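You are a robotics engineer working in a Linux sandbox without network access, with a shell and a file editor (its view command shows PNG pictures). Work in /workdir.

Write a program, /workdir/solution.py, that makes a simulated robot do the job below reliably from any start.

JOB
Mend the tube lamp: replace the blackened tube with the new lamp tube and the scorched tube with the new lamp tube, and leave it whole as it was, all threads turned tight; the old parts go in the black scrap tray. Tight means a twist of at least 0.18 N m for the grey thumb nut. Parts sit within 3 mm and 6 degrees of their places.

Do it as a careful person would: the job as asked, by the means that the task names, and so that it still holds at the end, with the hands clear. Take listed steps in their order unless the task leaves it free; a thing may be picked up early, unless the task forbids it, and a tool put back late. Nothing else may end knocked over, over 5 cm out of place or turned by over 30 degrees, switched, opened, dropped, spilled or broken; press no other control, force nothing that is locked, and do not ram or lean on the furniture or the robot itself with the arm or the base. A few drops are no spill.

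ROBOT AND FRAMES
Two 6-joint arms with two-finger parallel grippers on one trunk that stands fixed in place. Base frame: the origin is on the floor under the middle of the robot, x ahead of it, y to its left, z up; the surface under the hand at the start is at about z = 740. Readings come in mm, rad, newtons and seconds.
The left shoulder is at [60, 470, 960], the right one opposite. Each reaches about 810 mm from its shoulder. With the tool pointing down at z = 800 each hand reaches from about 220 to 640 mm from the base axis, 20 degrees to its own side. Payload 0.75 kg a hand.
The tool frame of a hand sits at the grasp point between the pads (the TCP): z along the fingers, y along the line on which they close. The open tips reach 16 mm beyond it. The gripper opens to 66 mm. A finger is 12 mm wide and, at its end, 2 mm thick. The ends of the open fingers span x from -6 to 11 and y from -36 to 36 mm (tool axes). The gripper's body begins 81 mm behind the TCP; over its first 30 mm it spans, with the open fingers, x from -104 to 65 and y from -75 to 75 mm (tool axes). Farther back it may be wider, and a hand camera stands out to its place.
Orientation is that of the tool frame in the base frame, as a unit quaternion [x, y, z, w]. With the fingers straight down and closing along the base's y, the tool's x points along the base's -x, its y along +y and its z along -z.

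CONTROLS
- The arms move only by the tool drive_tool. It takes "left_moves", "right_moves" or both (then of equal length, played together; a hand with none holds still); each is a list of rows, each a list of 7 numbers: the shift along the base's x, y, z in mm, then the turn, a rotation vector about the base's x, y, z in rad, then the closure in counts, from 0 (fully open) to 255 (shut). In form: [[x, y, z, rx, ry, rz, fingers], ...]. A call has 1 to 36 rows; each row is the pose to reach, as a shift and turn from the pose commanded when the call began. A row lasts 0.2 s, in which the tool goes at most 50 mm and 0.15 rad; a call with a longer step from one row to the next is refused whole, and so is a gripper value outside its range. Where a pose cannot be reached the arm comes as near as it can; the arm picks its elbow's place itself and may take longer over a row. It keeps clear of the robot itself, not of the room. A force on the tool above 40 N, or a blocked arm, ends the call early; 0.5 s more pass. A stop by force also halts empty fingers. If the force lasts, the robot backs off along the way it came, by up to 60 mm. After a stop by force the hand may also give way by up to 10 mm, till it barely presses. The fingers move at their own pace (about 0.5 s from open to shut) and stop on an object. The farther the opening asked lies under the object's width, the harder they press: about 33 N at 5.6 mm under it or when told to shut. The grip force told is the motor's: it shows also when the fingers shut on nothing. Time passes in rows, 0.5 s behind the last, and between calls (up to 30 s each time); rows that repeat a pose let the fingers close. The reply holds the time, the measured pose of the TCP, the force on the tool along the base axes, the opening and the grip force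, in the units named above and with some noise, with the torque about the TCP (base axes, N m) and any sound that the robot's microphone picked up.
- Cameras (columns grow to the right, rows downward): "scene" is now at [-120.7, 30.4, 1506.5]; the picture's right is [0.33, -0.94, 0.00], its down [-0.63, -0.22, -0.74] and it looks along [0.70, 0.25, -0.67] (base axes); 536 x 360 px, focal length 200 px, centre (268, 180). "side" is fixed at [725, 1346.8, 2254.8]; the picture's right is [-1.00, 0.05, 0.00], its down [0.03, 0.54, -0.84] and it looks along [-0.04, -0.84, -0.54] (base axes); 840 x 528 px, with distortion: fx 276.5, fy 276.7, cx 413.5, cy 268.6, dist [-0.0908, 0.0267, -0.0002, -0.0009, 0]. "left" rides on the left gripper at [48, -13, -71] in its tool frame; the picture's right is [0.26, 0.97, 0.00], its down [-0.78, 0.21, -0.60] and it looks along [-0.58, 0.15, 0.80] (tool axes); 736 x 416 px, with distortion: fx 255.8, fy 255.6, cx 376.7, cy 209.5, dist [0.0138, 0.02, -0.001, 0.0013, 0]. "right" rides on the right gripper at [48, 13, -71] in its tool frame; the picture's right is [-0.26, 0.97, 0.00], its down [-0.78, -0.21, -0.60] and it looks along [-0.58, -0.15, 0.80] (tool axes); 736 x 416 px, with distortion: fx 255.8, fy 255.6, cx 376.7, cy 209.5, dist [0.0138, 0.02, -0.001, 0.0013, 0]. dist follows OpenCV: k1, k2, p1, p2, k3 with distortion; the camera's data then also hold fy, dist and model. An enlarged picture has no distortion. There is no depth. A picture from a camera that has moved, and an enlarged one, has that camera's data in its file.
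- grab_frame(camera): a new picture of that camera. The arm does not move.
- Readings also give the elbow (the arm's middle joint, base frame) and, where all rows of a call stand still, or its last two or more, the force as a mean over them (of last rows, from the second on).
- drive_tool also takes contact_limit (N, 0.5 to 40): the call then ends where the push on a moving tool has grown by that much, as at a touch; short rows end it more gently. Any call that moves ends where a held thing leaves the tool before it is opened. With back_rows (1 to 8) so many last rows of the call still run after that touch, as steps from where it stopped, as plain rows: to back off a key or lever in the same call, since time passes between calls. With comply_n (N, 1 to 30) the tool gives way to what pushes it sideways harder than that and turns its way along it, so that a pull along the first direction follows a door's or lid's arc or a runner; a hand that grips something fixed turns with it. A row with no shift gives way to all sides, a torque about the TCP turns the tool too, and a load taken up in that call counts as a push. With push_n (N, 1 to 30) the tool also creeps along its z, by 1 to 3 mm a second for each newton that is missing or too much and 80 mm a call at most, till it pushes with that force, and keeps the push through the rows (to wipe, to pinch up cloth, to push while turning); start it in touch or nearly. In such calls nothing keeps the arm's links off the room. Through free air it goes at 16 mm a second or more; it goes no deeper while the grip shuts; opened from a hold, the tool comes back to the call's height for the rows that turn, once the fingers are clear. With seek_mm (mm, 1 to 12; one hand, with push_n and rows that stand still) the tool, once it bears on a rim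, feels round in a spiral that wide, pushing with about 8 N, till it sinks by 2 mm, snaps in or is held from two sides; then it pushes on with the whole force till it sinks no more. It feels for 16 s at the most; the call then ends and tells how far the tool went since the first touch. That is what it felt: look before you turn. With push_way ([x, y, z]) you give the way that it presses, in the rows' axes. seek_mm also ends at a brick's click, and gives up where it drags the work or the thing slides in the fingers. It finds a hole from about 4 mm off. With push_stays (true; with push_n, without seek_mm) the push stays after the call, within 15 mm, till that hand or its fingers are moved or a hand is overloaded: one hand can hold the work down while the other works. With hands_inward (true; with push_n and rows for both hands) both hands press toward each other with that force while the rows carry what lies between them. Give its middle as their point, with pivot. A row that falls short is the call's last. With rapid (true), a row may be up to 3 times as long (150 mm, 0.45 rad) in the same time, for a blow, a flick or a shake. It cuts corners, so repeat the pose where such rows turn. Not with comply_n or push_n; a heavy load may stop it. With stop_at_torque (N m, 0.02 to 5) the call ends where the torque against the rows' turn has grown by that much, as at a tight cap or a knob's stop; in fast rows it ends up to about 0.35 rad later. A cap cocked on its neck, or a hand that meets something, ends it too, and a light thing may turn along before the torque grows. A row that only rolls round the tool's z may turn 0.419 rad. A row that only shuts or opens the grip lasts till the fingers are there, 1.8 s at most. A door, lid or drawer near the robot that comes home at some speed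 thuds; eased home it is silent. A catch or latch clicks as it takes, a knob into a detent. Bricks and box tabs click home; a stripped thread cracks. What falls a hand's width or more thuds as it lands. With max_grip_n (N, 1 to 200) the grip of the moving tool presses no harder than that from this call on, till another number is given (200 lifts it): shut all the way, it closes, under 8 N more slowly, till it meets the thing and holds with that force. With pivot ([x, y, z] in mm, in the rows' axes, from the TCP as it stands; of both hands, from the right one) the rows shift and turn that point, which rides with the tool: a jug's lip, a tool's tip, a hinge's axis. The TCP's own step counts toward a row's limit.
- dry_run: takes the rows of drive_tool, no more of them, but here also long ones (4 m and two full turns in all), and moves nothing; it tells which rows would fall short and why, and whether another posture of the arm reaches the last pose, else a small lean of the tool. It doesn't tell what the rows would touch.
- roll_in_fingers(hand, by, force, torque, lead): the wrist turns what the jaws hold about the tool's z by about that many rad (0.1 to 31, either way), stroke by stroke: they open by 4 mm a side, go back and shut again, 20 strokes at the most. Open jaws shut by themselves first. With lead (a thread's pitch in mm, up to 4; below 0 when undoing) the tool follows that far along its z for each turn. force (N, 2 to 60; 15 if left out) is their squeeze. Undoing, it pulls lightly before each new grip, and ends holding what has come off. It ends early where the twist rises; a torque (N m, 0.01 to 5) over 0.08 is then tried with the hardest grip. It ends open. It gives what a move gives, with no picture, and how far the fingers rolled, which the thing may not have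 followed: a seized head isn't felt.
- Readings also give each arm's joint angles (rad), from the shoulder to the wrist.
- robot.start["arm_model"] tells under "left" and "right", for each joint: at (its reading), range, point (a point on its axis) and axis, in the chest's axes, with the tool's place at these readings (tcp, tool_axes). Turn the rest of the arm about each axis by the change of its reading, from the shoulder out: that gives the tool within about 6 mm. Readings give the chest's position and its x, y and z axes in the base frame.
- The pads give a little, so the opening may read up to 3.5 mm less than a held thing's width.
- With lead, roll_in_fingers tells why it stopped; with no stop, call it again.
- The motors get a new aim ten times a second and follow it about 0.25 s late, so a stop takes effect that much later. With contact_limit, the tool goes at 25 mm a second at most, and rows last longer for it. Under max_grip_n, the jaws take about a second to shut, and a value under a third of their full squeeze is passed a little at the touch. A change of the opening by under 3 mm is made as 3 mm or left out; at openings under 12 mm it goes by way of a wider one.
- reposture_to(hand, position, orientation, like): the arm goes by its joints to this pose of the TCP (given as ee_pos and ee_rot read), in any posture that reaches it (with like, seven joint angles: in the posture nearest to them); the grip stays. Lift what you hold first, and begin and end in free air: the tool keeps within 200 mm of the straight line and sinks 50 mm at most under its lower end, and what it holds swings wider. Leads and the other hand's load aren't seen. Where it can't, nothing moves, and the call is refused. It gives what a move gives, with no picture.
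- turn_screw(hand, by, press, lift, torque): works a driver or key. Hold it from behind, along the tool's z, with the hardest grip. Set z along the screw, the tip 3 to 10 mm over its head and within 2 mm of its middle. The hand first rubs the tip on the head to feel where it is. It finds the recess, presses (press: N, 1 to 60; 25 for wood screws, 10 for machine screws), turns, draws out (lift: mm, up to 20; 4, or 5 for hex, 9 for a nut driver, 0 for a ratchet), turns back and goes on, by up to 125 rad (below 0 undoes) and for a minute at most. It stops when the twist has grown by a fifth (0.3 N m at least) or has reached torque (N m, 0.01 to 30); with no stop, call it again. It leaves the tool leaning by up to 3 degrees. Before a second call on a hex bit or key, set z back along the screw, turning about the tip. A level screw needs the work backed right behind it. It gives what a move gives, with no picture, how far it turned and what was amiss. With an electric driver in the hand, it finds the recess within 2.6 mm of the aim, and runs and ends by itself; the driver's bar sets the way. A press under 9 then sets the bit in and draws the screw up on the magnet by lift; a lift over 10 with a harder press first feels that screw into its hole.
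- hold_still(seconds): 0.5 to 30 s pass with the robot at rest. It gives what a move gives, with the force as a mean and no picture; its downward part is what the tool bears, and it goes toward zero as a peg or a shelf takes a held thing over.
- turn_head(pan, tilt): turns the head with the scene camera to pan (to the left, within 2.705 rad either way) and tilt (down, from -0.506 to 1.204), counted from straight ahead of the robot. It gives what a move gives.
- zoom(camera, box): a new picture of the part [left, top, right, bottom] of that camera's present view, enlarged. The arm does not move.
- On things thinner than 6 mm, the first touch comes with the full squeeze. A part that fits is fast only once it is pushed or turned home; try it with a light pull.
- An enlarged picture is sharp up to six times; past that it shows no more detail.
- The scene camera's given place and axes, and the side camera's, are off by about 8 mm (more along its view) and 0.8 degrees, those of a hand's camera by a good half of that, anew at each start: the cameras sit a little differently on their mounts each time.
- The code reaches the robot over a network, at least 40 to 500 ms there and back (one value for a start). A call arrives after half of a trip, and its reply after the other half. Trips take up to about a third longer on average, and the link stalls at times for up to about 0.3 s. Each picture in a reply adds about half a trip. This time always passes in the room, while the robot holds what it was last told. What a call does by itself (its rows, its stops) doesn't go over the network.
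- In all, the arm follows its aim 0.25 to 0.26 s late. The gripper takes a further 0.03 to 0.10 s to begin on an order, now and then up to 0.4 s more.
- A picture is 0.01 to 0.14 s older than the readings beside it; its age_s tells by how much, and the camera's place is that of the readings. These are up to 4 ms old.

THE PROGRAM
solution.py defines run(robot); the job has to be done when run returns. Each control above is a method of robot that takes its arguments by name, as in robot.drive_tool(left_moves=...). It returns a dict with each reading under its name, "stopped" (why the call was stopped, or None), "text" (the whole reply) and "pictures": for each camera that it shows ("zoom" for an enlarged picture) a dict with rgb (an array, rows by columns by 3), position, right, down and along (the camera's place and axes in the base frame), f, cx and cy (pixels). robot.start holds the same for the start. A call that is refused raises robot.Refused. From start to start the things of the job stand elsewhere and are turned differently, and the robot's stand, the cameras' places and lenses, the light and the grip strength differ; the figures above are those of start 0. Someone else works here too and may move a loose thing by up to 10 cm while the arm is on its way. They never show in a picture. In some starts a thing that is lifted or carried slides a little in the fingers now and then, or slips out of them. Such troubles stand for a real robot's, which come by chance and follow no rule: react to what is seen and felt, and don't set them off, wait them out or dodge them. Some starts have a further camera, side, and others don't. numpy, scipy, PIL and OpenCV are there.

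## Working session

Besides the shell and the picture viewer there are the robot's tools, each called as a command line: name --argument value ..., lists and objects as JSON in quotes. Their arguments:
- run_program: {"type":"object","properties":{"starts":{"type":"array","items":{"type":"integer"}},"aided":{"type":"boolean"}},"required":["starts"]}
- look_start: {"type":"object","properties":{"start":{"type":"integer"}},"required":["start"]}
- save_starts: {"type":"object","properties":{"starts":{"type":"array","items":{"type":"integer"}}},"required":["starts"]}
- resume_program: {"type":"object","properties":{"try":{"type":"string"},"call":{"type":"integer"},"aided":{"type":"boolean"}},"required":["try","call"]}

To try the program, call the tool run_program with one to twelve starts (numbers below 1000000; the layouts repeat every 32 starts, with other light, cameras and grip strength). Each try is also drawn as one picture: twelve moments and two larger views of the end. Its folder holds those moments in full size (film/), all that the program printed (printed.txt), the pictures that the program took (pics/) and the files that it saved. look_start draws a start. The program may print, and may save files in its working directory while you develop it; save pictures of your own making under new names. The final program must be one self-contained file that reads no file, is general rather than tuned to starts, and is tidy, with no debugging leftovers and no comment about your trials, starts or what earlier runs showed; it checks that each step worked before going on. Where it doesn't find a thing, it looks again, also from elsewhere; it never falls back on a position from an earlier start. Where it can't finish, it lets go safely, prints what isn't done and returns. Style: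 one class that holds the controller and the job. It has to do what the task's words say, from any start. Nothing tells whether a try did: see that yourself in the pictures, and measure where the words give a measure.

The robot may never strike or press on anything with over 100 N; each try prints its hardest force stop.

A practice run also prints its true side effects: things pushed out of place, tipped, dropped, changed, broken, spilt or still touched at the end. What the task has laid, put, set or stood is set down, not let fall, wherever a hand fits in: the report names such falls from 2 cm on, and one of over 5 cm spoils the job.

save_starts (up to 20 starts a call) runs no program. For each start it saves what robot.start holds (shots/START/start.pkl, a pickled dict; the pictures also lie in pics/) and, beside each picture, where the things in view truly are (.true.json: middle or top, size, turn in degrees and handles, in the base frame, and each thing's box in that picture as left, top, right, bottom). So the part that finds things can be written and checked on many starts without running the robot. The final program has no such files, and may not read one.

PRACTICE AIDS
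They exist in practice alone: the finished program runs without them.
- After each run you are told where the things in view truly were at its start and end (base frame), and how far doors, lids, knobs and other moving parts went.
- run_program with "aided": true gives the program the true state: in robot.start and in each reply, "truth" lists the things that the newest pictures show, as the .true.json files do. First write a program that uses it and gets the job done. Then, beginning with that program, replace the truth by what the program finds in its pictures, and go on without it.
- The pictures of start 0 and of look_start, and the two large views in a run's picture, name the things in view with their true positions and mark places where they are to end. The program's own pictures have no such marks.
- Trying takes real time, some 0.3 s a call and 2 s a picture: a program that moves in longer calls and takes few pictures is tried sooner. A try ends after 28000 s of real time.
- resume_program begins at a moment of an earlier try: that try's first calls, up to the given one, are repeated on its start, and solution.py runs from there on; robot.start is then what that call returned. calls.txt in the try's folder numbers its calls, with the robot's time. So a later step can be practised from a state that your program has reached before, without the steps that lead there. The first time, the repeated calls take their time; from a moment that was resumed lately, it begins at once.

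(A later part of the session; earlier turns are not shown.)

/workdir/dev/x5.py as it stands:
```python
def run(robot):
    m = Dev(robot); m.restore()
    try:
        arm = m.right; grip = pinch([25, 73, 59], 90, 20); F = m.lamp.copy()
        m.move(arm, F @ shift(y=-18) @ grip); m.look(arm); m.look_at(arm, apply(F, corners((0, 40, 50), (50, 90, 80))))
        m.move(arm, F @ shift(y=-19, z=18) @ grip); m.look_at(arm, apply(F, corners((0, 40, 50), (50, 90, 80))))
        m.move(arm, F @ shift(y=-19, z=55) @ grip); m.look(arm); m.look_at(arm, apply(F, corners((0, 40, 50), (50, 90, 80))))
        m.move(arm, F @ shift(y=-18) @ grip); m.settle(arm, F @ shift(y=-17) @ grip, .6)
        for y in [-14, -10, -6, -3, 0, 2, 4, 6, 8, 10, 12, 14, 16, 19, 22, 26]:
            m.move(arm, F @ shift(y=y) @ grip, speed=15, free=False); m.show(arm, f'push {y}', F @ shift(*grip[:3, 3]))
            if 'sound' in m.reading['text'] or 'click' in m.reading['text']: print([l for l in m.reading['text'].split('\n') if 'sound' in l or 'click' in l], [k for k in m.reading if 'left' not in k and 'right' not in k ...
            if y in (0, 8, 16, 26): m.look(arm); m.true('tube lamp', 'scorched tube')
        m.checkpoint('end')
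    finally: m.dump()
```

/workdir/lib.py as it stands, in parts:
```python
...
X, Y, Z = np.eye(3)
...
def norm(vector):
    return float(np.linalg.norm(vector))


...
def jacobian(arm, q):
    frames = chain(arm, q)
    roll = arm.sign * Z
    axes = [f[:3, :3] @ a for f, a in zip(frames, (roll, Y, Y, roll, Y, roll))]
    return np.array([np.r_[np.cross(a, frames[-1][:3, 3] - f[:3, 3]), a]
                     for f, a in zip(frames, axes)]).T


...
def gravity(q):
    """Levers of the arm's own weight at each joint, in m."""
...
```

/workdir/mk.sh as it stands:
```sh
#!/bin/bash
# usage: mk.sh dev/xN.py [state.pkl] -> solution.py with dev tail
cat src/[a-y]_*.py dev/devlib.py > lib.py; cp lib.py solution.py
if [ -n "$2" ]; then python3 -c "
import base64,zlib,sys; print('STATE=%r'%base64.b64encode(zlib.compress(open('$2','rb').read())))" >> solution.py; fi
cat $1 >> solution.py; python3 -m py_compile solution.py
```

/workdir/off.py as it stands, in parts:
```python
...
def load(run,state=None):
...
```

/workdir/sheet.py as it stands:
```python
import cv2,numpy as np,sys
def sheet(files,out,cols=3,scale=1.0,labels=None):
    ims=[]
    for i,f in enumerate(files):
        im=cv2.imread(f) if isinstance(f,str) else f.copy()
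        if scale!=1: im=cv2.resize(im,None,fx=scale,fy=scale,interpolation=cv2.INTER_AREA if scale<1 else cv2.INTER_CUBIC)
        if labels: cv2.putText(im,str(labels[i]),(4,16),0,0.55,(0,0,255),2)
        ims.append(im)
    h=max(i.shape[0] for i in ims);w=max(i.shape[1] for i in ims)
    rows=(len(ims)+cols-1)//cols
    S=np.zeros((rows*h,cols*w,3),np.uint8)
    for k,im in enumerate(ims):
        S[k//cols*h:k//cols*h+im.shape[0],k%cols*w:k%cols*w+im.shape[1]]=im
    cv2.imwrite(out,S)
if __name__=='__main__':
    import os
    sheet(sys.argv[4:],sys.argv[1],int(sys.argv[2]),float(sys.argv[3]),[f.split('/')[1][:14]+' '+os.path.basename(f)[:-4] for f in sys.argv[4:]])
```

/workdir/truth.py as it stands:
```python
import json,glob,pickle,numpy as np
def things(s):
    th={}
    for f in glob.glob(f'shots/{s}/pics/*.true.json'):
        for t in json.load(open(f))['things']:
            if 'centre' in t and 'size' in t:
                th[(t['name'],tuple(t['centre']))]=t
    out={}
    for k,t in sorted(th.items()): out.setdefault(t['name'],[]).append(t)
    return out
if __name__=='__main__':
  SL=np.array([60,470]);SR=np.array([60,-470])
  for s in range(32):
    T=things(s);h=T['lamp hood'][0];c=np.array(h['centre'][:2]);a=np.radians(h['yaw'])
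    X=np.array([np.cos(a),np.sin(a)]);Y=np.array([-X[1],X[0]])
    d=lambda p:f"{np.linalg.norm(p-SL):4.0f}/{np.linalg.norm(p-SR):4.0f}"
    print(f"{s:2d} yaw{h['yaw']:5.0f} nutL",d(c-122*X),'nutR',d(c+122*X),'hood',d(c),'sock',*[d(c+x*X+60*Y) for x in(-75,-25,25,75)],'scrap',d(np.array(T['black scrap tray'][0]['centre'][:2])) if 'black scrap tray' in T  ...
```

View /workdir/start0/pics/000_scene.png

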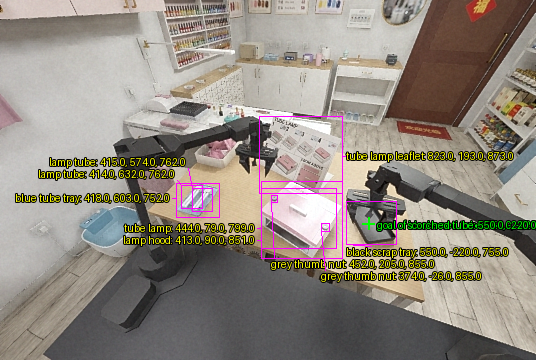

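```bash
cd /workdir && python3 truth.py; ./py - <<'E'
from truth import *
for s in (0,3):
    T=things(s)
    for k,v in T.items():
        for t in v: print(s,k,{a:b for a,b in t.items() if a not in('name','box')})
E
ls v | head -80; cat runs/020_start3/printed.txt | head -40; cat runs/021_start3/printed.txt | head -40
```

```text
 0 yaw -109 nutL  474/ 781 nutR  586/ 544 hood  519/ 662 sock  544/ 750  562/ 702  583/ 655  608/ 607 scrap  846/ 550
 1 yaw  -87 nutL  422/ 727 nutR  619/ 526 hood  516/ 623 sock  498/ 719  534/ 678  572/ 639  611/ 601 scrap  966/ 467
 2 yaw  -93 nutL  339/ 819 nutR  502/ 592 hood  411/ 704 sock  415/ 796  442/ 750  472/ 705  506/ 661 scrap  847/ 403
 3 yaw  -96 nutL  538/ 610 nutR  734/ 407 hood  632/ 504 sock  613/ 600  650/ 559  688/ 520  728/ 482 scrap  943/ 423
 4 yaw  -89 nutL  453/ 704 nutR  649/ 503 hood  546/ 600 sock  528/ 696  564/ 655  602/ 616  642/ 579 scrap  784/ 509
 5 yaw  -72 nutL  405/ 756 nutR  623/ 600 hood  511/ 672 sock  478/ 766  519/ 734  562/ 704  605/ 676 scrap  867/ 512
 6 yaw  -92 nutL  435/ 724 nutR  621/ 512 hood  522/ 615 sock  511/ 710  545/ 667  580/ 625  618/ 585 scrap  852/ 435
 7 yaw  -89 nutL  562/ 631 nutR  766/ 459 hood  661/ 538 sock  637/ 634  675/ 599  715/ 566  756/ 535 scrap  921/ 486
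 8 yaw  -89 nutL  462/ 643 nutR  673/ 440 hood  564/ 537 sock  536/ 633  576/ 592  617/ 553  659/ 516 scrap  840/ 495
 9 yaw -104 nutL  463/ 981 nutR  504/ 746 hood  469/ 863 sock  522/ 952  525/ 904  532/ 857  545/ 811 scrap  867/ 569
10 yaw  -94 nutL  445/ 764 nutR  611/ 550 hood  520/ 655 sock  521/ 749  550/ 706  581/ 664  616/ 623 scrap  903/ 405
11 yaw -142 nutL  541/ 841 nutR  493/ 612 hood  503/ 725 sock  580/ 779  567/ 731  558/ 683  553/ 635 scrap  885/ 509
12 yaw -101 nutL  473/ 766 nutR  617/ 541 hood  536/ 651 sock  548/ 744  572/ 699  599/ 655  629/ 611 scrap  850/ 445
13 yaw  -79 nutL  446/ 686 nutR  665/ 514 hood  553/ 594 sock  518/ 689  560/ 654  603/ 621  647/ 590 scrap  906/ 394
14 yaw  -85 nutL  430/ 837 nutR  597/ 644 hood  506/ 737 sock  506/ 833  535/ 794  567/ 756  601/ 720 scrap  769/ 406
15 yaw -106 nutL  441/ 798 nutR  560/ 562 hood  489/ 679 sock  513/ 768  531/ 720  554/ 673  580/ 626 scrap  805/ 498
16 yaw -125 nutL  479/ 814 nutR  519/ 571 hood  484/ 692 sock  538/ 764  540/ 714  548/ 664  560/ 614 scrap  747/ 456
17 yaw  -77 nutL  426/ 823 nutR  616/ 655 hood  515/ 734 sock  502/ 829  536/ 795  573/ 762  611/ 731 scrap  849/ 368
18 yaw -106 nutL  403/ 893 nutR  483/ 653 hood  428/ 772 sock  468/ 858  478/ 810  493/ 762  512/ 714 scrap  801/ 394
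19 yaw -118 nutL  495/ 807 nutR  563/ 564 hood  516/ 685 sock  560/ 767  568/ 717  581/ 668  598/ 619 scrap  729/ 452
20 yaw  -83 nutL  332/1011 nutR  427/ 799 hood  363/ 903 sock  398/ 998  410/ 956  428/ 913  450/ 872 scrap None
21 yaw  -97 nutL  399/ 786 nutR  556/ 559 hood  468/ 671 sock  474/ 763  500/ 717  530/ 672  563/ 628 scrap  883/ 363
22 yaw  -65 nutL  365/ 834 nutR  578/ 694 hood  468/ 758 sock  439/ 851  478/ 821  520/ 794  562/ 769 scrap  767/ 475
23 yaw -137 nutL  514/ 897 nutR  462/ 663 hood  473/ 779 sock  551/ 837  537/ 788  527/ 740  522/ 691 scrap  842/ 502
24 yaw  -81 nutL  415/ 736 nutR  622/ 551 hood  515/ 638 sock  490/ 735  528/ 697  568/ 661  610/ 627 scrap  922/ 471
25 yaw  -76 nutL  353/ 811 nutR  555/ 629 hood  449/ 715 sock  429/ 811  465/ 774  504/ 739  544/ 705 scrap  703/ 489
26 yaw  -68 nutL  446/ 723 nutR  674/ 594 hood  558/ 650 sock  516/ 742  560/ 714  605/ 689  650/ 667 scrap  870/ 383
27 yaw  -48 nutL  394/ 741 nutR  637/ 678 hood  516/ 700 sock  451/ 780  500/ 764  549/ 752  598/ 743 scrap  871/ 517
28 yaw  -36 nutL  426/ 679 nutR  666/ 673 hood  545/ 665 sock  463/ 730  513/ 726  563/ 725  613/ 727 scrap  936/ 455
29 yaw  -56 nutL  394/ 777 nutR  629/ 681 hood  511/ 720 sock  461/ 806  506/ 785  553/ 766  600/ 751 scrap  938/ 497
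30 yaw  -42 nutL  458/ 672 nutR  701/ 653 hood  579/ 651 sock  502/ 720  552/ 713  602/ 710  652/ 710 scrap  820/ 486
31 yaw  -98 nutL  483/ 708 nutR  653/ 491 hood  561/ 597 sock  559/ 691  589/ 647  622/ 605  657/ 563 scrap None
0 black scrap tray {'centre': [550.0, -220.0, 755.0], 'size': [130.0, 210.0, 30.0], 'yaw': -63.0, 'tilt': 0, 'foot_top_z': [740.0, 770.0]}
0 blue tube tray {'centre': [418.0, 603.0, 752.0], 'size': [130.0, 200.0, 24.0], 'yaw': -89.0, 'tilt': 0, 'foot_top_z': [740.0, 764.0]}
0 grey thumb nut {'centre': [374.0, -26.0, 855.0], 'size': [26.0, 26.0, 14.0], 'yaw': -109.0, 'tilt': 0, 'foot_top_z': [848.0, 862.0]}
0 grey thumb nut {'centre': [452.0, 205.0, 855.0], 'size': [26.0, 26.0, 14.0], 'yaw': -109.0, 'tilt': 0, 'foot_top_z': [848.0, 862.0]}
0 lamp hood {'centre': [413.0, 90.0, 851.0], 'size': [264.0, 168.0, 46.0], 'yaw': -109.0, 'tilt': 0, 'foot_top_z': [828.0, 874.0]}
0 lamp tube {'centre': [414.0, 632.0, 762.0], 'size': [32.0, 20.0, 153.0], 'yaw': -89.0, 'tilt': 90, 'foot_top_z': [752.0, 772.0]}
0 lamp tube {'centre': [415.0, 574.0, 762.0], 'size': [32.0, 20.0, 153.0], 'yaw': -89.0, 'tilt': 90, 'foot_top_z': [752.0, 772.0]}
0 tube lamp {'centre': [444.0, 79.0, 799.0], 'size': [264.0, 235.0, 119.0], 'yaw': -109.0, 'tilt': 0, 'foot_top_z': [740.0, 859.0]}
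0 tube lamp leaflet {'centre': [823.0, 193.0, 873.0], 'size': [420.0, 193.0, 265.0], 'yaw': -110.0, 'tilt': 0, 'foot_top_z': [740.0, 1005.0]}
3 black scrap tray {'centre': [473.0, -378.0, 755.0], 'size': [130.0, 210.0, 30.0], 'yaw': -75.0, 'tilt': 0, 'foot_top_z': [740.0, 770.0]}
3 grey thumb nut {'centre': [364.0, -199.0, 855.0], 'size': [26.0, 26.0, 14.0], 'yaw': -96.0, 'tilt': 0, 'foot_top_z': [848.0, 862.0]}
3 grey thumb nut {'centre': [388.0, 44.0, 855.0], 'size': [26.0, 26.0, 14.0], 'yaw': -96.0, 'tilt': 0, 'foot_top_z': [848.0, 862.0]}
3 lamp hood {'centre': [376.0, -77.0, 851.0], 'size': [264.0, 168.0, 46.0], 'yaw': -96.0, 'tilt': 0, 'foot_top_z': [828.0, 874.0]}
3 lamp tube {'centre': [342.0, 474.0, 762.0], 'size': [32.0, 20.0, 153.0], 'yaw': -80.0, 'tilt': 90, 'foot_top_z': [752.0, 772.0]}
3 lamp tube {'centre': [353.0, 417.0, 762.0], 'size': [32.0, 20.0, 153.0], 'yaw': -80.0, 'tilt': 90, 'foot_top_z': [752.0, 772.0]}
3 tube lamp {'centre': [409.0, -81.0, 799.0], 'size': [264.0, 235.0, 119.0], 'yaw': -96.0, 'tilt': 0, 'foot_top_z': [740.0, 859.0]}
a.png
b.png
  [270] lamp share 0.91 sup 187 at [371.23 -77.55 740.16] [-0.22 -0.2 ] -95.7
  [272] lamp share 0.86 sup 216 at [371.2  -76.21 741.28] [-0.5  0. ] -95.9
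  [274] lamp share 0.82 sup 168 at [371.67 -76.14 741.04] [-0.12 -0.01] -95.9
[275] gripped t=516 p=[ 0.11 -0.2  -0.29] z=[-0.    0.34 -0.94] F=[-0.1, -0.3, 3.2] T=[0.01, 0.03, -0.02] w=30.8 f=32.5
CHECKPOINT gripped 276 515.9
[277] pull 2 t=518 p=[ 0.12 -0.13 -0.21] z=[-0.    0.34 -0.94] F=[5.4, 5.5, -4.0] T=[0.2, 0.13, 0.04] w=30.8 f=32.2
[278] pull 4 t=519 p=[ 0.06 -0.4  -0.16] z=[-0.    0.35 -0.94] F=[9.9, 10.2, -4.9] T=[-0.28, 0.36, -0.09] w=30.8 f=32.2
[279] pull 6 t=520 p=[ 0.7  -5.89 -0.21] z=[ 0.    0.34 -0.94] F=[5.4, 5.9, -3.9] T=[0.09, -0.16, 0.06] w=30.8 f=33.3
  TRUE tube lamp [ 0.11 36.41 58.04] [264.0, 235.0, 119.0] -96.0 0 [740.0, 859.0]
  TRUE scorched tube [25.05 18.87 65.  ] [32.0, 20.0, 153.0] -96.0 90 [796.0, 817.0]
[281] pull 8 t=522 p=[-0.02 -7.82 -0.47] z=[-0.    0.34 -0.94] F=[5.4, 7.7, -3.5] T=[-0.08, 0.06, -0.11] w=30.8 f=33.7
[282] pull 10 t=523 p=[-0.65 -9.31 -0.18] z=[-0.    0.34 -0.94] F=[4.2, 5.8, -4.0] T=[0.06, -0.08, 0.08] w=30.8 f=33.4
[283] pull 12 t=525 p=[  0.61 -11.2   -0.4 ] z=[ 0.    0.34 -0.94] F=[4.7, 6.3, -3.3] T=[-0.02, 0.0, 0.04] w=30.8 f=32.8
  TRUE tube lamp [ 0.11 36.41 58.04] [264.0, 235.0, 119.0] -96.0 0 [740.0, 859.0]
  TRUE scorched tube [25.56 13.89 64.99] [32.0, 20.0, 153.0] -96.0 90 [795.0, 817.0]
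[285] pull 14 t=526 p=[  0.2  -13.56  -0.6 ] z=[ 0.    0.34 -0.94] F=[5.0, 5.4, -1.8] T=[-0.02, 0.03, 0.02] w=30.8 f=32.9
[286] pull 16 t=528 p=[ -0.3  -15.61  -0.98] z=[ 0.    0.34 -0.94] F=[4.7, 7.3, -2.8] T=[-0.01, 0.1, -0.05] w=30.8 f=32.6
[287] pull 18 t=529 p=[ -0.66 -17.51  -1.13] z=[ 0.    0.34 -0.94] F=[5.6, 6.8, -3.4] T=[-0.08, 0.12, -0.04] w=30.8 f=32.8
  TRUE tube lamp [ 0.11 36.41 58.04] [264.0, 235.0, 119.0] -96.0 0 [740.0, 859.0]
  TRUE scorched tube [24.19  7.72 64.98] [32.0, 20.0, 153.0] -96.0 89 [795.0, 816.0]
[289] pull 20 t=530 p=[ -0.67 -19.62  -1.16] z=[ 0.    0.34 -0.94] F=[5.3, 5.4, -2.3] T=[-0.04, 0.02, -0.03] w=30.8 f=32.5
[290] pull 22 t=532 p=[ -0.29 -21.12  -0.72] z=[ 0.    0.34 -0.94] F=[5.1, 7.2, -3.5] T=[-0.12, 0.1, -0.07] w=30.8 f=32.5
[291] pull 24 t=533 p=[ -0.14 -23.33  -0.86] z=[ 0.    0.34 -0.94] F=[5.8, 7.2, -3.1] T=[-0.1, 0.11, -0.05] w=30.8 f=33.2
  TRUE tube lamp [ 0.11 36.41 58.04] [264.0, 235.0, 119.0] -96.0 0 [740.0, 859.0]
  TRUE scorched tube [24.8   1.75 64.96] [32.0, 20.0, 153.0] -96.0 89 [795.0, 817.0]
CHECKPOINT end 292 532.9
[306] push -14 t=547 p=[  0.03 -13.59   0.01] z=[-0.    0.34 -0.94] F=[-3.9, -4.6, 1.1] T=[0.11, -0.08, 0.08] w=30.8 f=32.4
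[307] push -10 t=549 p=[  0.01 -10.4    0.08] z=[ 0.    0.34 -0.94] F=[-4.5, -5.3, 1.1] T=[0.16, 0.0, 0.02] w=30.8 f=32.4
[308] push -6 t=550 p=[-1.23 -6.64  0.05] z=[ 0.    0.34 -0.94] F=[-4.5, -5.4, -0.1] T=[0.13, -0.07, 0.05] w=30.8 f=33.0
[309] push -3 t=552 p=[-1.29 -5.88 -0.39] z=[ 0.    0.34 -0.94] F=[-8.2, -6.6, 3.4] T=[-0.01, 0.03, -0.02] w=30.8 f=32.8
[310] push 0 t=553 p=[-1.14 -5.8  -0.31] z=[ 0.01  0.34 -0.94] F=[-12.4, -12.0, 7.0] T=[0.05, -0.17, -0.01] w=30.8 f=33.4
  TRUE tube lamp [ 0.11 36.41 58.04] [264.0, 235.0, 119.0] -96.0 0 [740.0, 859.0]
  TRUE scorched tube [24.05 18.77 65.  ] [32.0, 20.0, 153.0] -96.0 90 [796.0, 817.0]
[312] push 2 t=555 p=[-1.28 -5.43 -0.15] z=[ 0.    0.33 -0.94] F=[-15.3, -13.0, 8.4] T=[0.03, -0.05, -0.09] w=30.8 f=32.7
[313] push 4 t=557 p=[-2.56 -3.25 -0.74] z=[ 0.01  0.33 -0.94] F=[-10.3, -8.7, 6.5] T=[-0.15, 0.13, -0.14] w=30.8 f=32.5
[314] push 6 t=559 p=[-2.59 -2.47 -0.39] z=[ 0.01  0.33 -0.94] F=[-14.8, -13.2, 7.2] T=[-0.08, -0.12, -0.05] w=30.8 f=33.2
[315] push 8 t=561 p=[-3.83 -1.1  -0.46] z=[ 0.01  0.33 -0.94] F=[-14.1, -11.5, 6.8] T=[0.04, -0.15, 0.03] w=30.8 f=33.1
  TRUE tube lamp [-3.28 40.08 58.05] [264.0, 235.0, 119.0] -95.0 0 [740.0, 859.0]
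  TRUE scorched tube [21.55 23.53 65.01] [32.0, 20.0, 153.0] -95.0 90 [795.0, 816.0]
[317] push 10 t=563 p=[-4.38  0.42 -0.64] z=[ 0.01  0.33 -0.94] F=[-13.8, -10.9, 6.5] T=[-0.12, -0.03, -0.04] w=30.8 f=33.1
[318] push 12 t=565 p=[-4.71  5.52 -0.69] z=[-0.    0.33 -0.94] F=[-10.3, -7.7, 4.3] T=[-0.03, 0.04, -0.01] w=30.8 f=33.0
[319] push 14 t=567 p=[-4.69  5.43 -0.72] z=[-0.    0.33 -0.94] F=[-9.6, -6.5, 5.7] T=[-0.21, 0.08, -0.07] w=30.8 f=33.1
[320] push 16 t=569 p=[-4.84  5.95 -0.79] z=[-0.    0.33 -0.94] F=[-14.5, -11.2, 7.1] T=[-0.05, -0.04, -0.01] w=30.8 f=33.2
  TRUE tube lamp [-4.48 41.97 58.05] [264.0, 235.0, 119.0] -95.0 0 [740.0, 859.0]
  TRUE scorched tube [20.83 30.5  64.03] [32.0, 20.0, 153.0] -95.0 91 [794.0, 816.0]
[322] push 19 t=571 p=[-6.36  8.53 -0.8 ] z=[-0.01  0.33 -0.94] F=[-15.3, -11.5, 7.1] T=[0.04, -0.05, 0.01] w=30.8 f=33.0
[323] push 22 t=574 p=[-7.41 10.94 -1.02] z=[-0.    0.33 -0.94] F=[-14.9, -11.3, 5.4] T=[0.03, -0.05, 0.05] w=30.8 f=33.3
[324] push 26 t=576 p=[-8.27 12.37 -0.93] z=[-0.01  0.33 -0.94] F=[-15.2, -9.5, 5.0] T=[0.1, 0.15, 0.0] w=30.8 f=33.5
  TRUE tube lamp [-7.19 48.73 58.07] [264.0, 235.0, 119.0] -94.0 0 [740.0, 859.0]
  TRUE scorched tube [17.12 37.15 64.04] [32.0, 20.0, 153.0] -94.0 91 [793.0, 816.0]
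CHECKPOINT end 325 575.8
```

```bash
cd /workdir && cat > lay.py <<'E'
from truth import *
import cv2
from sheet import sheet
def rect(t):
    a=np.radians(t['yaw']);X=np.array([np.cos(a),np.sin(a)]);Y=np.array([-X[1],X[0]]);c=np.array(t['centre'][:2]);w,d=t['size'][0]/2,(t['size'][2] if t['tilt']>45 else t['size'][1])/2
    return np.array([c+s*w*X+u*d*Y for s,u in((1,1),(1,-1),(-1,-1),(-1,1))])
def px(p): p=np.array(p,float); return np.int32(np.stack([(850-p[...,1])/5,(950-p[...,0])/5],-1))
if __name__=='__main__':
  ims=[]
  for s in range(32):
    im=np.full((190,300,3),255,np.uint8)
    for sh in ([60,470],[60,-470]):
        for r in (600,720): cv2.circle(im,tuple(px(sh)),r//5,(200,200,200),1)
    for k,v in things(s).items():
        for t in v:
            c={'b':(255,0,0),'t':(200,0,200),'l':(0,140,0),'g':(0,0,255)}.get(k[0],(0,0,0))
            if 'scrap' in k:c=(0,0,0)
            cv2.polylines(im,[px(rect(t))],True,c,1)
    cv2.rectangle(im,(0,0),(299,189),(0,0,0),1);ims.append(im)
  sheet(ims,'v/a.png',6,1,list(range(32)))
E
./py lay.py; ./py - <<'E'
from truth import *
names=set()
for s in range(32):
    T=things(s); names|=set(T)
    SL=np.array([60,470])
    print(s,[(t['centre'][:2],t['yaw'],round(np.linalg.norm(t['centre'][:2]-SL))) for t in T.get('lamp tube',[])],[(t['centre'][:2],t['yaw']) for t in T.get('black scrap tray',[])])
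print(names)
E
```

```text
0 [([414.0, 632.0], -89.0, 389), ([415.0, 574.0], -89.0, 370)] [([550.0, -220.0], -63.0)]
1 [([372.0, 426.0], -99.0, 315), ([381.0, 483.0], -99.0, 321)] [([518.0, -381.0], -114.0)]
2 [([398.0, 419.0], -90.0, 342), ([398.0, 477.0], -90.0, 338)] [([423.0, -295.0], -120.0)]
3 [([342.0, 474.0], -80.0, 282), ([353.0, 417.0], -80.0, 298)] [([473.0, -378.0], -75.0)]
4 [([412.0, 575.0], -122.0, 367), ([443.0, 624.0], -122.0, 413)] [([484.0, -189.0], -91.0)]
5 [([471.0, 532.0], -74.0, 416), ([486.0, 476.0], -74.0, 426)] [([527.0, -261.0], -98.0)]
6 [([419.0, 523.0], -95.0, 363), ([425.0, 581.0], -95.0, 382)] [([454.0, -285.0], -119.0)]
7 [([451.0, 474.0], -107.0, 391), ([468.0, 530.0], -107.0, 412)] [([524.0, -326.0], -76.0)]
8 [([428.0, 580.0], -86.0, 384), ([433.0, 522.0], -86.0, 377)] [([501.0, -245.0], -89.0)]
9 [([462.0, 528.0], -104.0, 406), ([476.0, 584.0], -104.0, 431)] [([575.0, -228.0], -64.0)]
10 [([378.0, 425.0], -95.0, 321), ([384.0, 483.0], -95.0, 324)] [([446.0, -346.0], -121.0)]
11 [([510.0, 468.0], -104.0, 450), ([525.0, 524.0], -104.0, 468)] [([532.0, -279.0], -103.0)]
12 [([341.0, 479.0], -105.0, 281), ([356.0, 536.0], -105.0, 303)] [([462.0, -279.0], -77.0)]
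13 [([435.0, 370.0], -98.0, 388), ([443.0, 428.0], -98.0, 385)] [([437.0, -354.0], -72.0)]
14 [([440.0, 623.0], -65.0, 410), ([464.0, 571.0], -65.0, 416)] [([385.0, -227.0], -79.0)]
15 [([406.0, 516.0], -97.0, 349), ([413.0, 574.0], -97.0, 368)] [([486.0, -213.0], -66.0)]
16 [([450.0, 613.0], -92.0, 415), ([452.0, 671.0], -92.0, 441)] [([417.0, -186.0], -65.0)]
17 [([468.0, 464.0], -91.0, 408), ([469.0, 522.0], -91.0, 412)] [([392.0, -311.0], -93.0)]
18 [([454.0, 473.0], -94.0, 394), ([458.0, 531.0], -94.0, 403)] [([393.0, -259.0], -107.0)]
19 [([407.0, 527.0], -106.0, 352), ([423.0, 583.0], -106.0, 380)] [([401.0, -174.0], -99.0)]
20 [([438.0, 634.0], -87.0, 412), ([441.0, 576.0], -87.0, 395)] []
21 [([448.0, 418.0], -100.0, 391), ([458.0, 476.0], -100.0, 398)] [([401.0, -345.0], -50.0)]
22 [([399.0, 520.0], -95.0, 343), ([404.0, 578.0], -95.0, 361)] [([446.0, -193.0], -107.0)]
23 [([430.0, 473.0], -107.0, 370), ([447.0, 528.0], -107.0, 391)] [([508.0, -243.0], -71.0)]
24 [([365.0, 422.0], -89.0, 309), ([365.0, 480.0], -89.0, 305)] [([511.0, -334.0], -117.0)]
25 [([443.0, 576.0], -101.0, 397), ([454.0, 633.0], -101.0, 426)] [([417.0, -136.0], -104.0)]
26 [([477.0, 482.0], -114.0, 417), ([501.0, 535.0], -114.0, 446)] [([414.0, -325.0], -102.0)]
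27 [([491.0, 520.0], -89.0, 434), ([492.0, 462.0], -89.0, 432)] [([533.0, -261.0], -58.0)]
28 [([454.0, 415.0], -93.0, 398), ([458.0, 473.0], -93.0, 398)] [([500.0, -356.0], -89.0)]
29 [([500.0, 417.0], -102.0, 443), ([511.0, 474.0], -102.0, 451)] [([539.0, -336.0], -123.0)]
30 [([468.0, 575.0], -105.0, 421), ([483.0, 632.0], -105.0, 453)] [([484.0, -232.0], -66.0)]
31 [([447.0, 315.0], -102.0, 417), ([459.0, 372.0], -102.0, 411)] []
{'tube lamp', 'black scrap tray', 'blue tube tray', 'lamp hood', 'lamp tube', 'tube lamp leaflet', 'shirt basket', 'grey thumb nut'}
```

View /workdir/v/a.png

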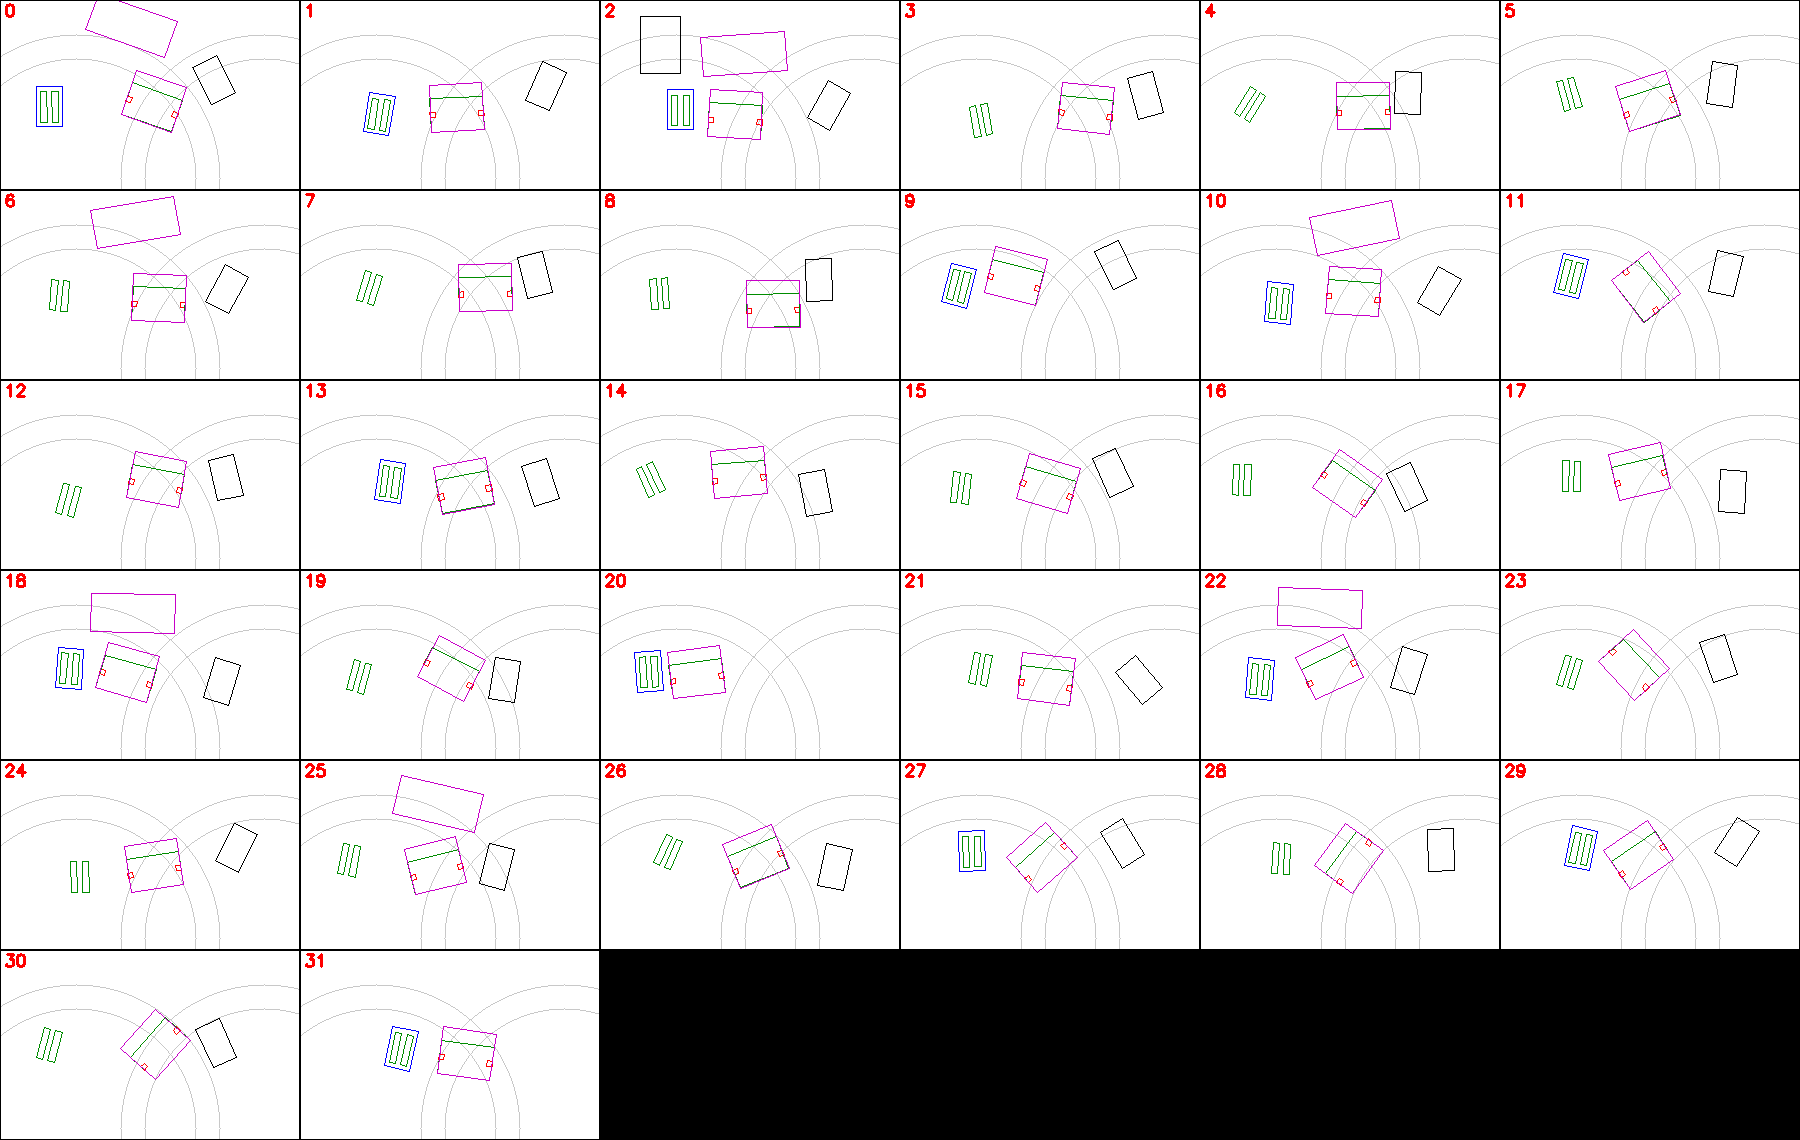

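```bash
cd /workdir && ./mk.sh dev/x5.py runs/020_start3/state_end.pkl && cat > t5.py <<'E'
from off import *
np.set_printoptions(precision=3,suppress=True,linewidth=170)
for runs in (['015_start1','016_start1'],['015_start3','016_start3','019_start3','020_start3','021_start3'],['015_start9']):
  M=sum([pickle.load(open(f'runs/{r}/log.pkl','rb'))['moves'] for r in runs],[])
  for name,sign in (('left',-1),('right',1)):
    a=Record(name=name,sign=sign,shoulder=np.array([60,-470.*sign,960]))
    D=[m for m in M if m['arm']==name]
    E=np.array([m['cmd']-m['q'] for m in D]); tau=[];G=[]
    for m in D:
        J=jacobian(a,m['q']); J[:3]/=1000; tau.append(-J.T@np.r_[m['F'],m['T']]); G.append(gravity(m['q']))
    tau=np.array(tau);G=np.array(G); out=[]
    for j in range(6):
        A=np.c_[E[:,j],G[:,j],np.ones(len(E))]; w=np.ones(len(E))
        for _ in range(8):
            c=np.linalg.lstsq(A*w[:,None],tau[:,j]*w,rcond=None)[0]; r=tau[:,j]-A@c; s=1.48*np.median(abs(r)); w=1/np.sqrt(1+(r/(2*s))**2)
        out.append(f'K{c[0]:6.1f} g{c[1]:5.1f} c{c[2]:5.2f} s{s:.2f}')
    print(runs[0],name,len(D),' | '.join(out))
E
./py t5.py
```

```text
015_start1 left 115 K   2.6 g  0.0 c-0.02 s0.29 | K  -2.7 g -3.1 c 0.55 s0.64 | K 203.0 g  5.4 c 0.22 s0.97 | K   5.7 g  0.4 c-0.02 s0.12 | K -21.9 g 12.8 c 0.24 s1.61 | K   0.8 g  0.0 c-0.00 s0.03
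015_start1 right 99 K  14.7 g  0.0 c-0.02 s0.22 | K -32.4 g -2.9 c 0.15 s0.50 | K 209.8 g  6.7 c-0.21 s0.78 | K   5.9 g  0.2 c-0.02 s0.10 | K-141.6 g -5.6 c 0.23 s1.92 | K   1.7 g  0.0 c-0.00 s0.03
015_start3 left 146 K  41.8 g  0.0 c 0.04 s0.30 | K -21.7 g -3.1 c 0.36 s0.61 | K 195.1 g  9.2 c-1.11 s1.16 | K   1.2 g  1.0 c-0.02 s0.12 | K -62.0 g -2.8 c 0.13 s2.26 | K   1.5 g  0.0 c-0.00 s0.02
015_start3 right 143 K  38.5 g  0.0 c-0.01 s0.32 | K  14.1 g -0.4 c 0.14 s0.68 | K 211.8 g 10.6 c-1.63 s0.88 | K  20.2 g -0.6 c-0.02 s0.15 | K  45.0 g  3.4 c-0.08 s1.73 | K   1.3 g  0.0 c-0.01 s0.03
015_start9 left 45 K  17.5 g  0.0 c-0.06 s0.20 | K -15.0 g -2.4 c 0.24 s0.20 | K 226.1 g -9.1 c 4.06 s1.25 | K   5.3 g  1.4 c-0.03 s0.11 | K -79.5 g -1.7 c-0.20 s1.76 | K   0.8 g  0.0 c 0.01 s0.03
015_start9 right 45 K  27.3 g  0.0 c 0.07 s0.21 | K  -2.6 g -0.7 c 0.03 s0.29 | K 195.6 g  1.8 c 0.91 s0.91 | K  11.2 g -0.3 c-0.00 s0.11 | K -30.1 g -0.0 c 0.06 s1.43 | K   1.9 g  0.0 c 0.00 s0.03
```

```bash
cd /workdir && cat > t5.py <<'E'
from off import *
np.set_printoptions(precision=2,suppress=True,linewidth=170)
for r,name,sign,sl in (('021_start3','right',1,slice(5,30)),('020_start3','right',1,slice(4,10))):
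    M=pickle.load(open(f'runs/{r}/log.pkl','rb'))['moves']
    a=Record(name=name,sign=sign,shoulder=np.array([60,-470.*sign,960]))
    for m in M[sl]:
        J=jacobian(a,m['q']); J[:3]/=1000
        print(m['n'],(m['cmd']-m['q'])*1000,-J.T@np.r_[m['F'],m['T']],m['T'])
    print(m['q'])
E
./py t5.py; sed -n 1,5p runs/021_start3/calls.txt | cut -c1-300; tail -3 runs/021_start3/calls.txt | cut -c1-400
```

```text
303 [-1.53 -8.55 -1.74 -7.01  4.64  6.86] [-0.57  0.54  0.79  0.04  0.46  0.04] [0.04, -0.1, 0.06]
304 [ 4.31 -9.68 -2.25 -5.72 -5.59  2.36] [ 0.61  0.05 -0.6   0.03 -0.55 -0.04] [-0.07, 0.08, -0.07]
305 [  2.87 -11.2   -2.43  -5.9   -3.49  -4.04] [ 0.12  0.45 -0.2  -0.06 -0.37 -0.05] [-0.08, 0.09, -0.09]
306 [ -1.45  -5.9  -15.74  -7.66   6.93   3.12] [ 0.17 -0.14 -1.64 -0.12 -0.96  0.03] [0.11, -0.08, 0.08]
307 [ -5.27  -6.31 -15.79  -1.71   2.64  -2.99] [ 0.28 -0.28 -1.96 -0.26 -1.14 -0.04] [0.16, 0.0, 0.02]
308 [ -4.28  -8.44 -10.25  -2.34  -2.29   5.93] [ 0.31 -0.9  -2.31 -0.22 -1.19 -0.  ] [0.13, -0.07, 0.05]
309 [ -9.24  -7.42 -14.12  -4.79 -11.38  -7.03] [-0.54  0.3  -2.57 -0.47 -1.79 -0.01] [-0.01, 0.03, -0.02]
310 [-13.82  -2.99 -21.84   2.35 -11.44 -12.15] [-0.08  1.39 -3.69 -0.37 -2.88 -0.03] [0.05, -0.17, -0.01]
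312 [-13.98  -1.51 -21.95  -8.19 -15.08  -5.17] [-0.69  1.67 -4.25 -0.7  -3.37 -0.1 ] [0.03, -0.05, -0.09]
313 [-16.45  -5.51 -17.67  -9.68 -15.42  -3.18] [-0.4   1.35 -2.82 -0.49 -2.48 -0.08] [-0.15, 0.13, -0.14]
314 [-18.3   -3.29 -20.3  -10.17 -16.4   -1.18] [-0.44  1.04 -4.56 -0.55 -3.45 -0.02] [-0.08, -0.12, -0.05]
315 [-20.71  -5.45 -16.46 -10.49 -19.    -1.17] [-0.91  1.2  -3.94 -0.59 -2.96  0.01] [0.04, -0.15, 0.03]
317 [-21.83  -6.14 -15.74 -11.11 -19.25  -1.16] [-0.94  0.94 -3.99 -0.63 -3.05  0.  ] [-0.12, -0.03, -0.04]
318 [-16.23  -8.41 -12.3  -12.57 -11.48   4.86] [-0.85  0.47 -3.   -0.57 -2.18  0.  ] [-0.03, 0.04, -0.01]
319 [-19.77  -7.62 -18.24 -11.01 -10.96   4.3 ] [-0.99  1.25 -2.28 -0.45 -2.06  0.01] [-0.21, 0.08, -0.07]
320 [-21.44  -2.42 -23.72 -12.64  -7.67  -2.07] [-1.05  1.25 -3.95 -0.65 -3.07  0.01] [-0.05, -0.04, -0.01]
322 [-23.25  -3.82 -21.23 -13.67  -9.88  -0.51] [-1.24  1.23 -4.09 -0.75 -3.11 -0.01] [0.04, -0.05, 0.01]
323 [-25.25  -6.56 -16.6  -14.77 -16.29   2.08] [-1.2   0.38 -4.44 -0.76 -3.09  0.04] [0.03, -0.05, 0.05]
324 [-30.49  -1.7  -26.29 -10.65  -4.07  -3.79] [-1.96  0.26 -4.23 -1.13 -2.86 -0.03] [0.1, 0.15, 0.0]
[ 0.86  0.69  1.39 -0.37  0.86  1.12]
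278 [  7.75 -37.45   1.41   1.43   3.71   4.89] [-0.14 -1.03  2.98  0.21  2.08  0.02] [-0.28, 0.36, -0.09]
279 [  3.23 -34.87  -1.56   2.17   1.14  -2.07] [-0.28 -0.74  1.78  0.2   1.56  0.02] [0.09, -0.16, 0.06]
281 [  2.   -35.37  -2.39   0.26  -2.07  -4.44] [-0.77 -0.6   2.12 -0.03  1.6  -0.07] [-0.08, 0.06, -0.11]
282 [  3.34 -36.25   1.04  -1.55  -0.19   5.01] [-0.68 -0.98  1.4   0.04  1.39  0.05] [0.06, -0.08, 0.08]
283 [  5.11 -35.32  -0.79  -5.71   0.02   6.06] [-0.64 -0.62  1.75  0.08  1.42  0.04] [-0.02, 0.0, 0.04]
285 [  4.29 -36.44   0.93  -7.03  -5.58   8.12] [-0.16  0.07  2.    0.22  1.3   0.03] [-0.02, 0.03, 0.02]
[ 0.9   0.63  1.51 -0.4   0.83  1.21]
1 2.5 s reposture_to
2 4.2 s reposture_to
3 5.4 s reposture_to
4 5.6 s grab_frame
5 7.0 s reposture_to
328 573.5 s drive_tool
329 575.8 s drive_tool
330 576.0 s grab_frame
```

```bash
cd /workdir && ./py - <<'E'
from off import *
V,S=load('019_start3','end')
print([(v.n,v.tag,v.arm.name,v.box is not None) for v in V])
sel=[v for v in V if v.tag=='open' and v.box is None]
sheet([v.picture['rgb'][...,::-1].copy() for v in sel[::2]],'v/a.png',2,1.2,[v.n for v in sel[::2]])
E
```

```text
[(191, '', 'left', False), (193, '', 'left', False), (199, '', 'left', False), (201, '', 'left', False), (203, '', 'left', False), (205, '', 'left', False), (208, 'side', 'right', False), (209, 'side', 'right', True), (211, 'side', 'right', True), (213, 'side', 'right', True), (217, 'side', 'right', True), (222, 'open', 'left', False), (223, 'open', 'left', True), (225, 'open', 'left', False), (226, 'open', 'left', True), (228, 'open', 'left', False), (229, 'open', 'left', True), (231, 'open', 'left', False), (232, 'open', 'left', True), (234, 'open', 'left', False), (235, 'open', 'left', True), (237, 'open', 'left', False), (238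, 'open', 'left', True), (242, 'open', 'right', False), (243, 'open', 'right', True), (245, 'open', 'right', False), (246, 'open', 'right', True), (248, 'open', 'right', False), (249, 'open', 'right', True), (251, 'open', 'right', False), (252, 'open', 'right', True), (254, 'open', 'right', False), (255, 'open', 'right', True), (257, 'open', 'right', False), (258, 'open', 'right', True), (261, 'refl', 'left', False), (263, 'refl', 'left', False), (265, 'refl', 'left', False), (267, 'refl', 'left', False)]
```

View /workdir/v/a.png

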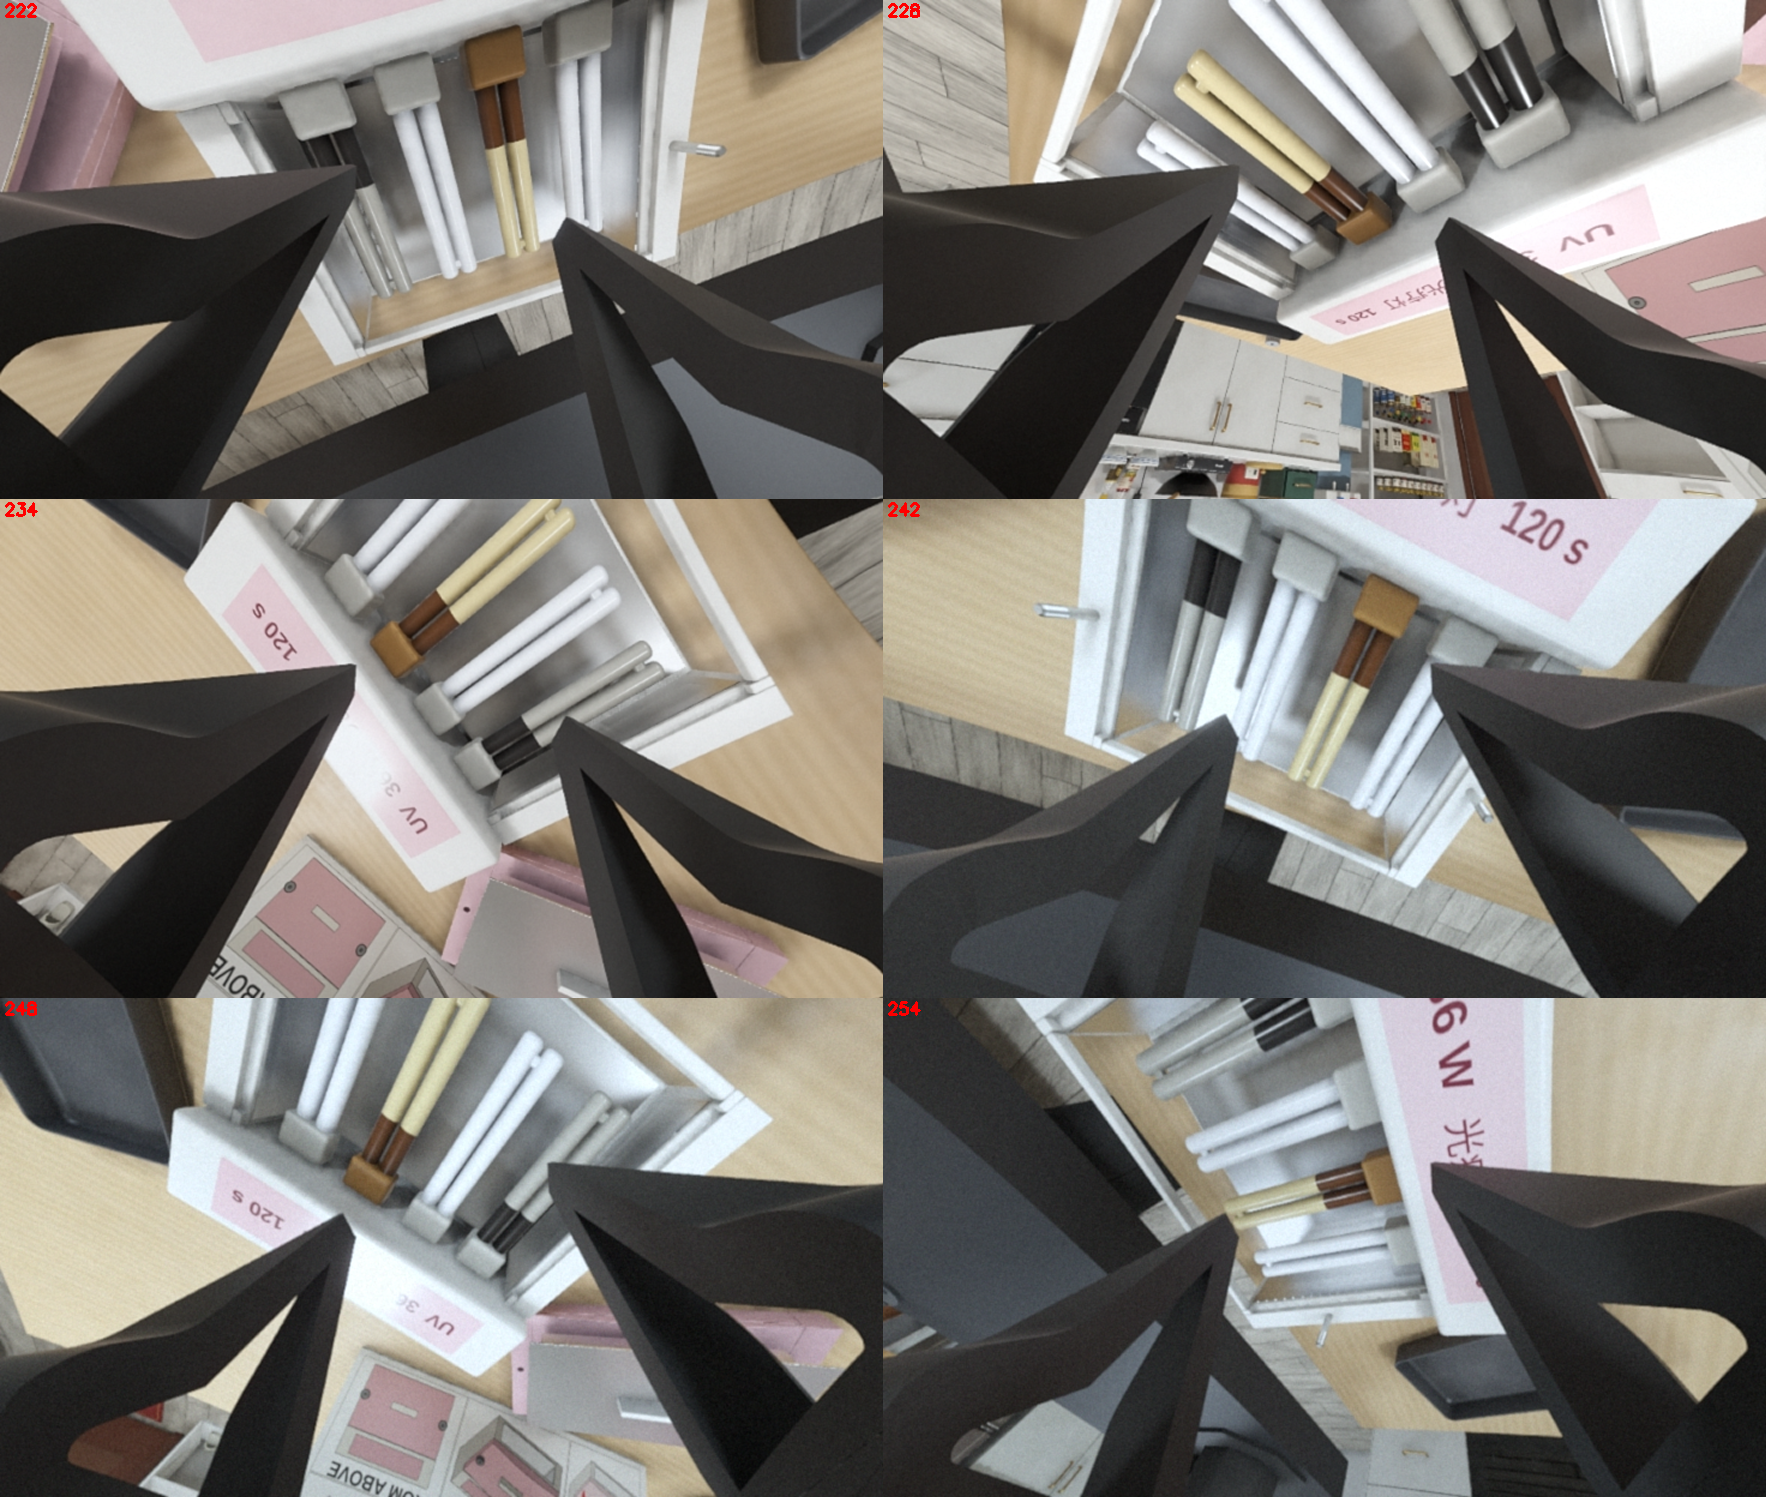

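```bash
cd /workdir && ./py - <<'E'
from off import *
V,S=load('019_start3','end')
sel=[v for v in V if v.n in (208,)]
fs=sorted(glob.glob('runs/021_start3/film/*'));print(fs)
ims=[v.picture['rgb'][...,::-1].copy() for v in sel]+[cv2.imread(f) for f in fs[-3:]]
print([i.shape for i in ims])
sheet(ims,'v/a.png',2,1)
E
```

```text
['runs/021_start3/film/00_498s.png', 'runs/021_start3/film/01_498s.png', 'runs/021_start3/film/02_525s.png', 'runs/021_start3/film/03_525s.png', 'runs/021_start3/film/04_525s.png', 'runs/021_start3/film/05_525s.png', 'runs/021_start3/film/06_553s.png', 'runs/021_start3/film/07_553s.png', 'runs/021_start3/film/08_553s.png', 'runs/021_start3/film/09_553s.png', 'runs/021_start3/film/10_576s.png', 'runs/021_start3/film/11_576s.png']
[(416, 736, 3), (400, 640, 3), (400, 640, 3), (400, 640, 3)]
```

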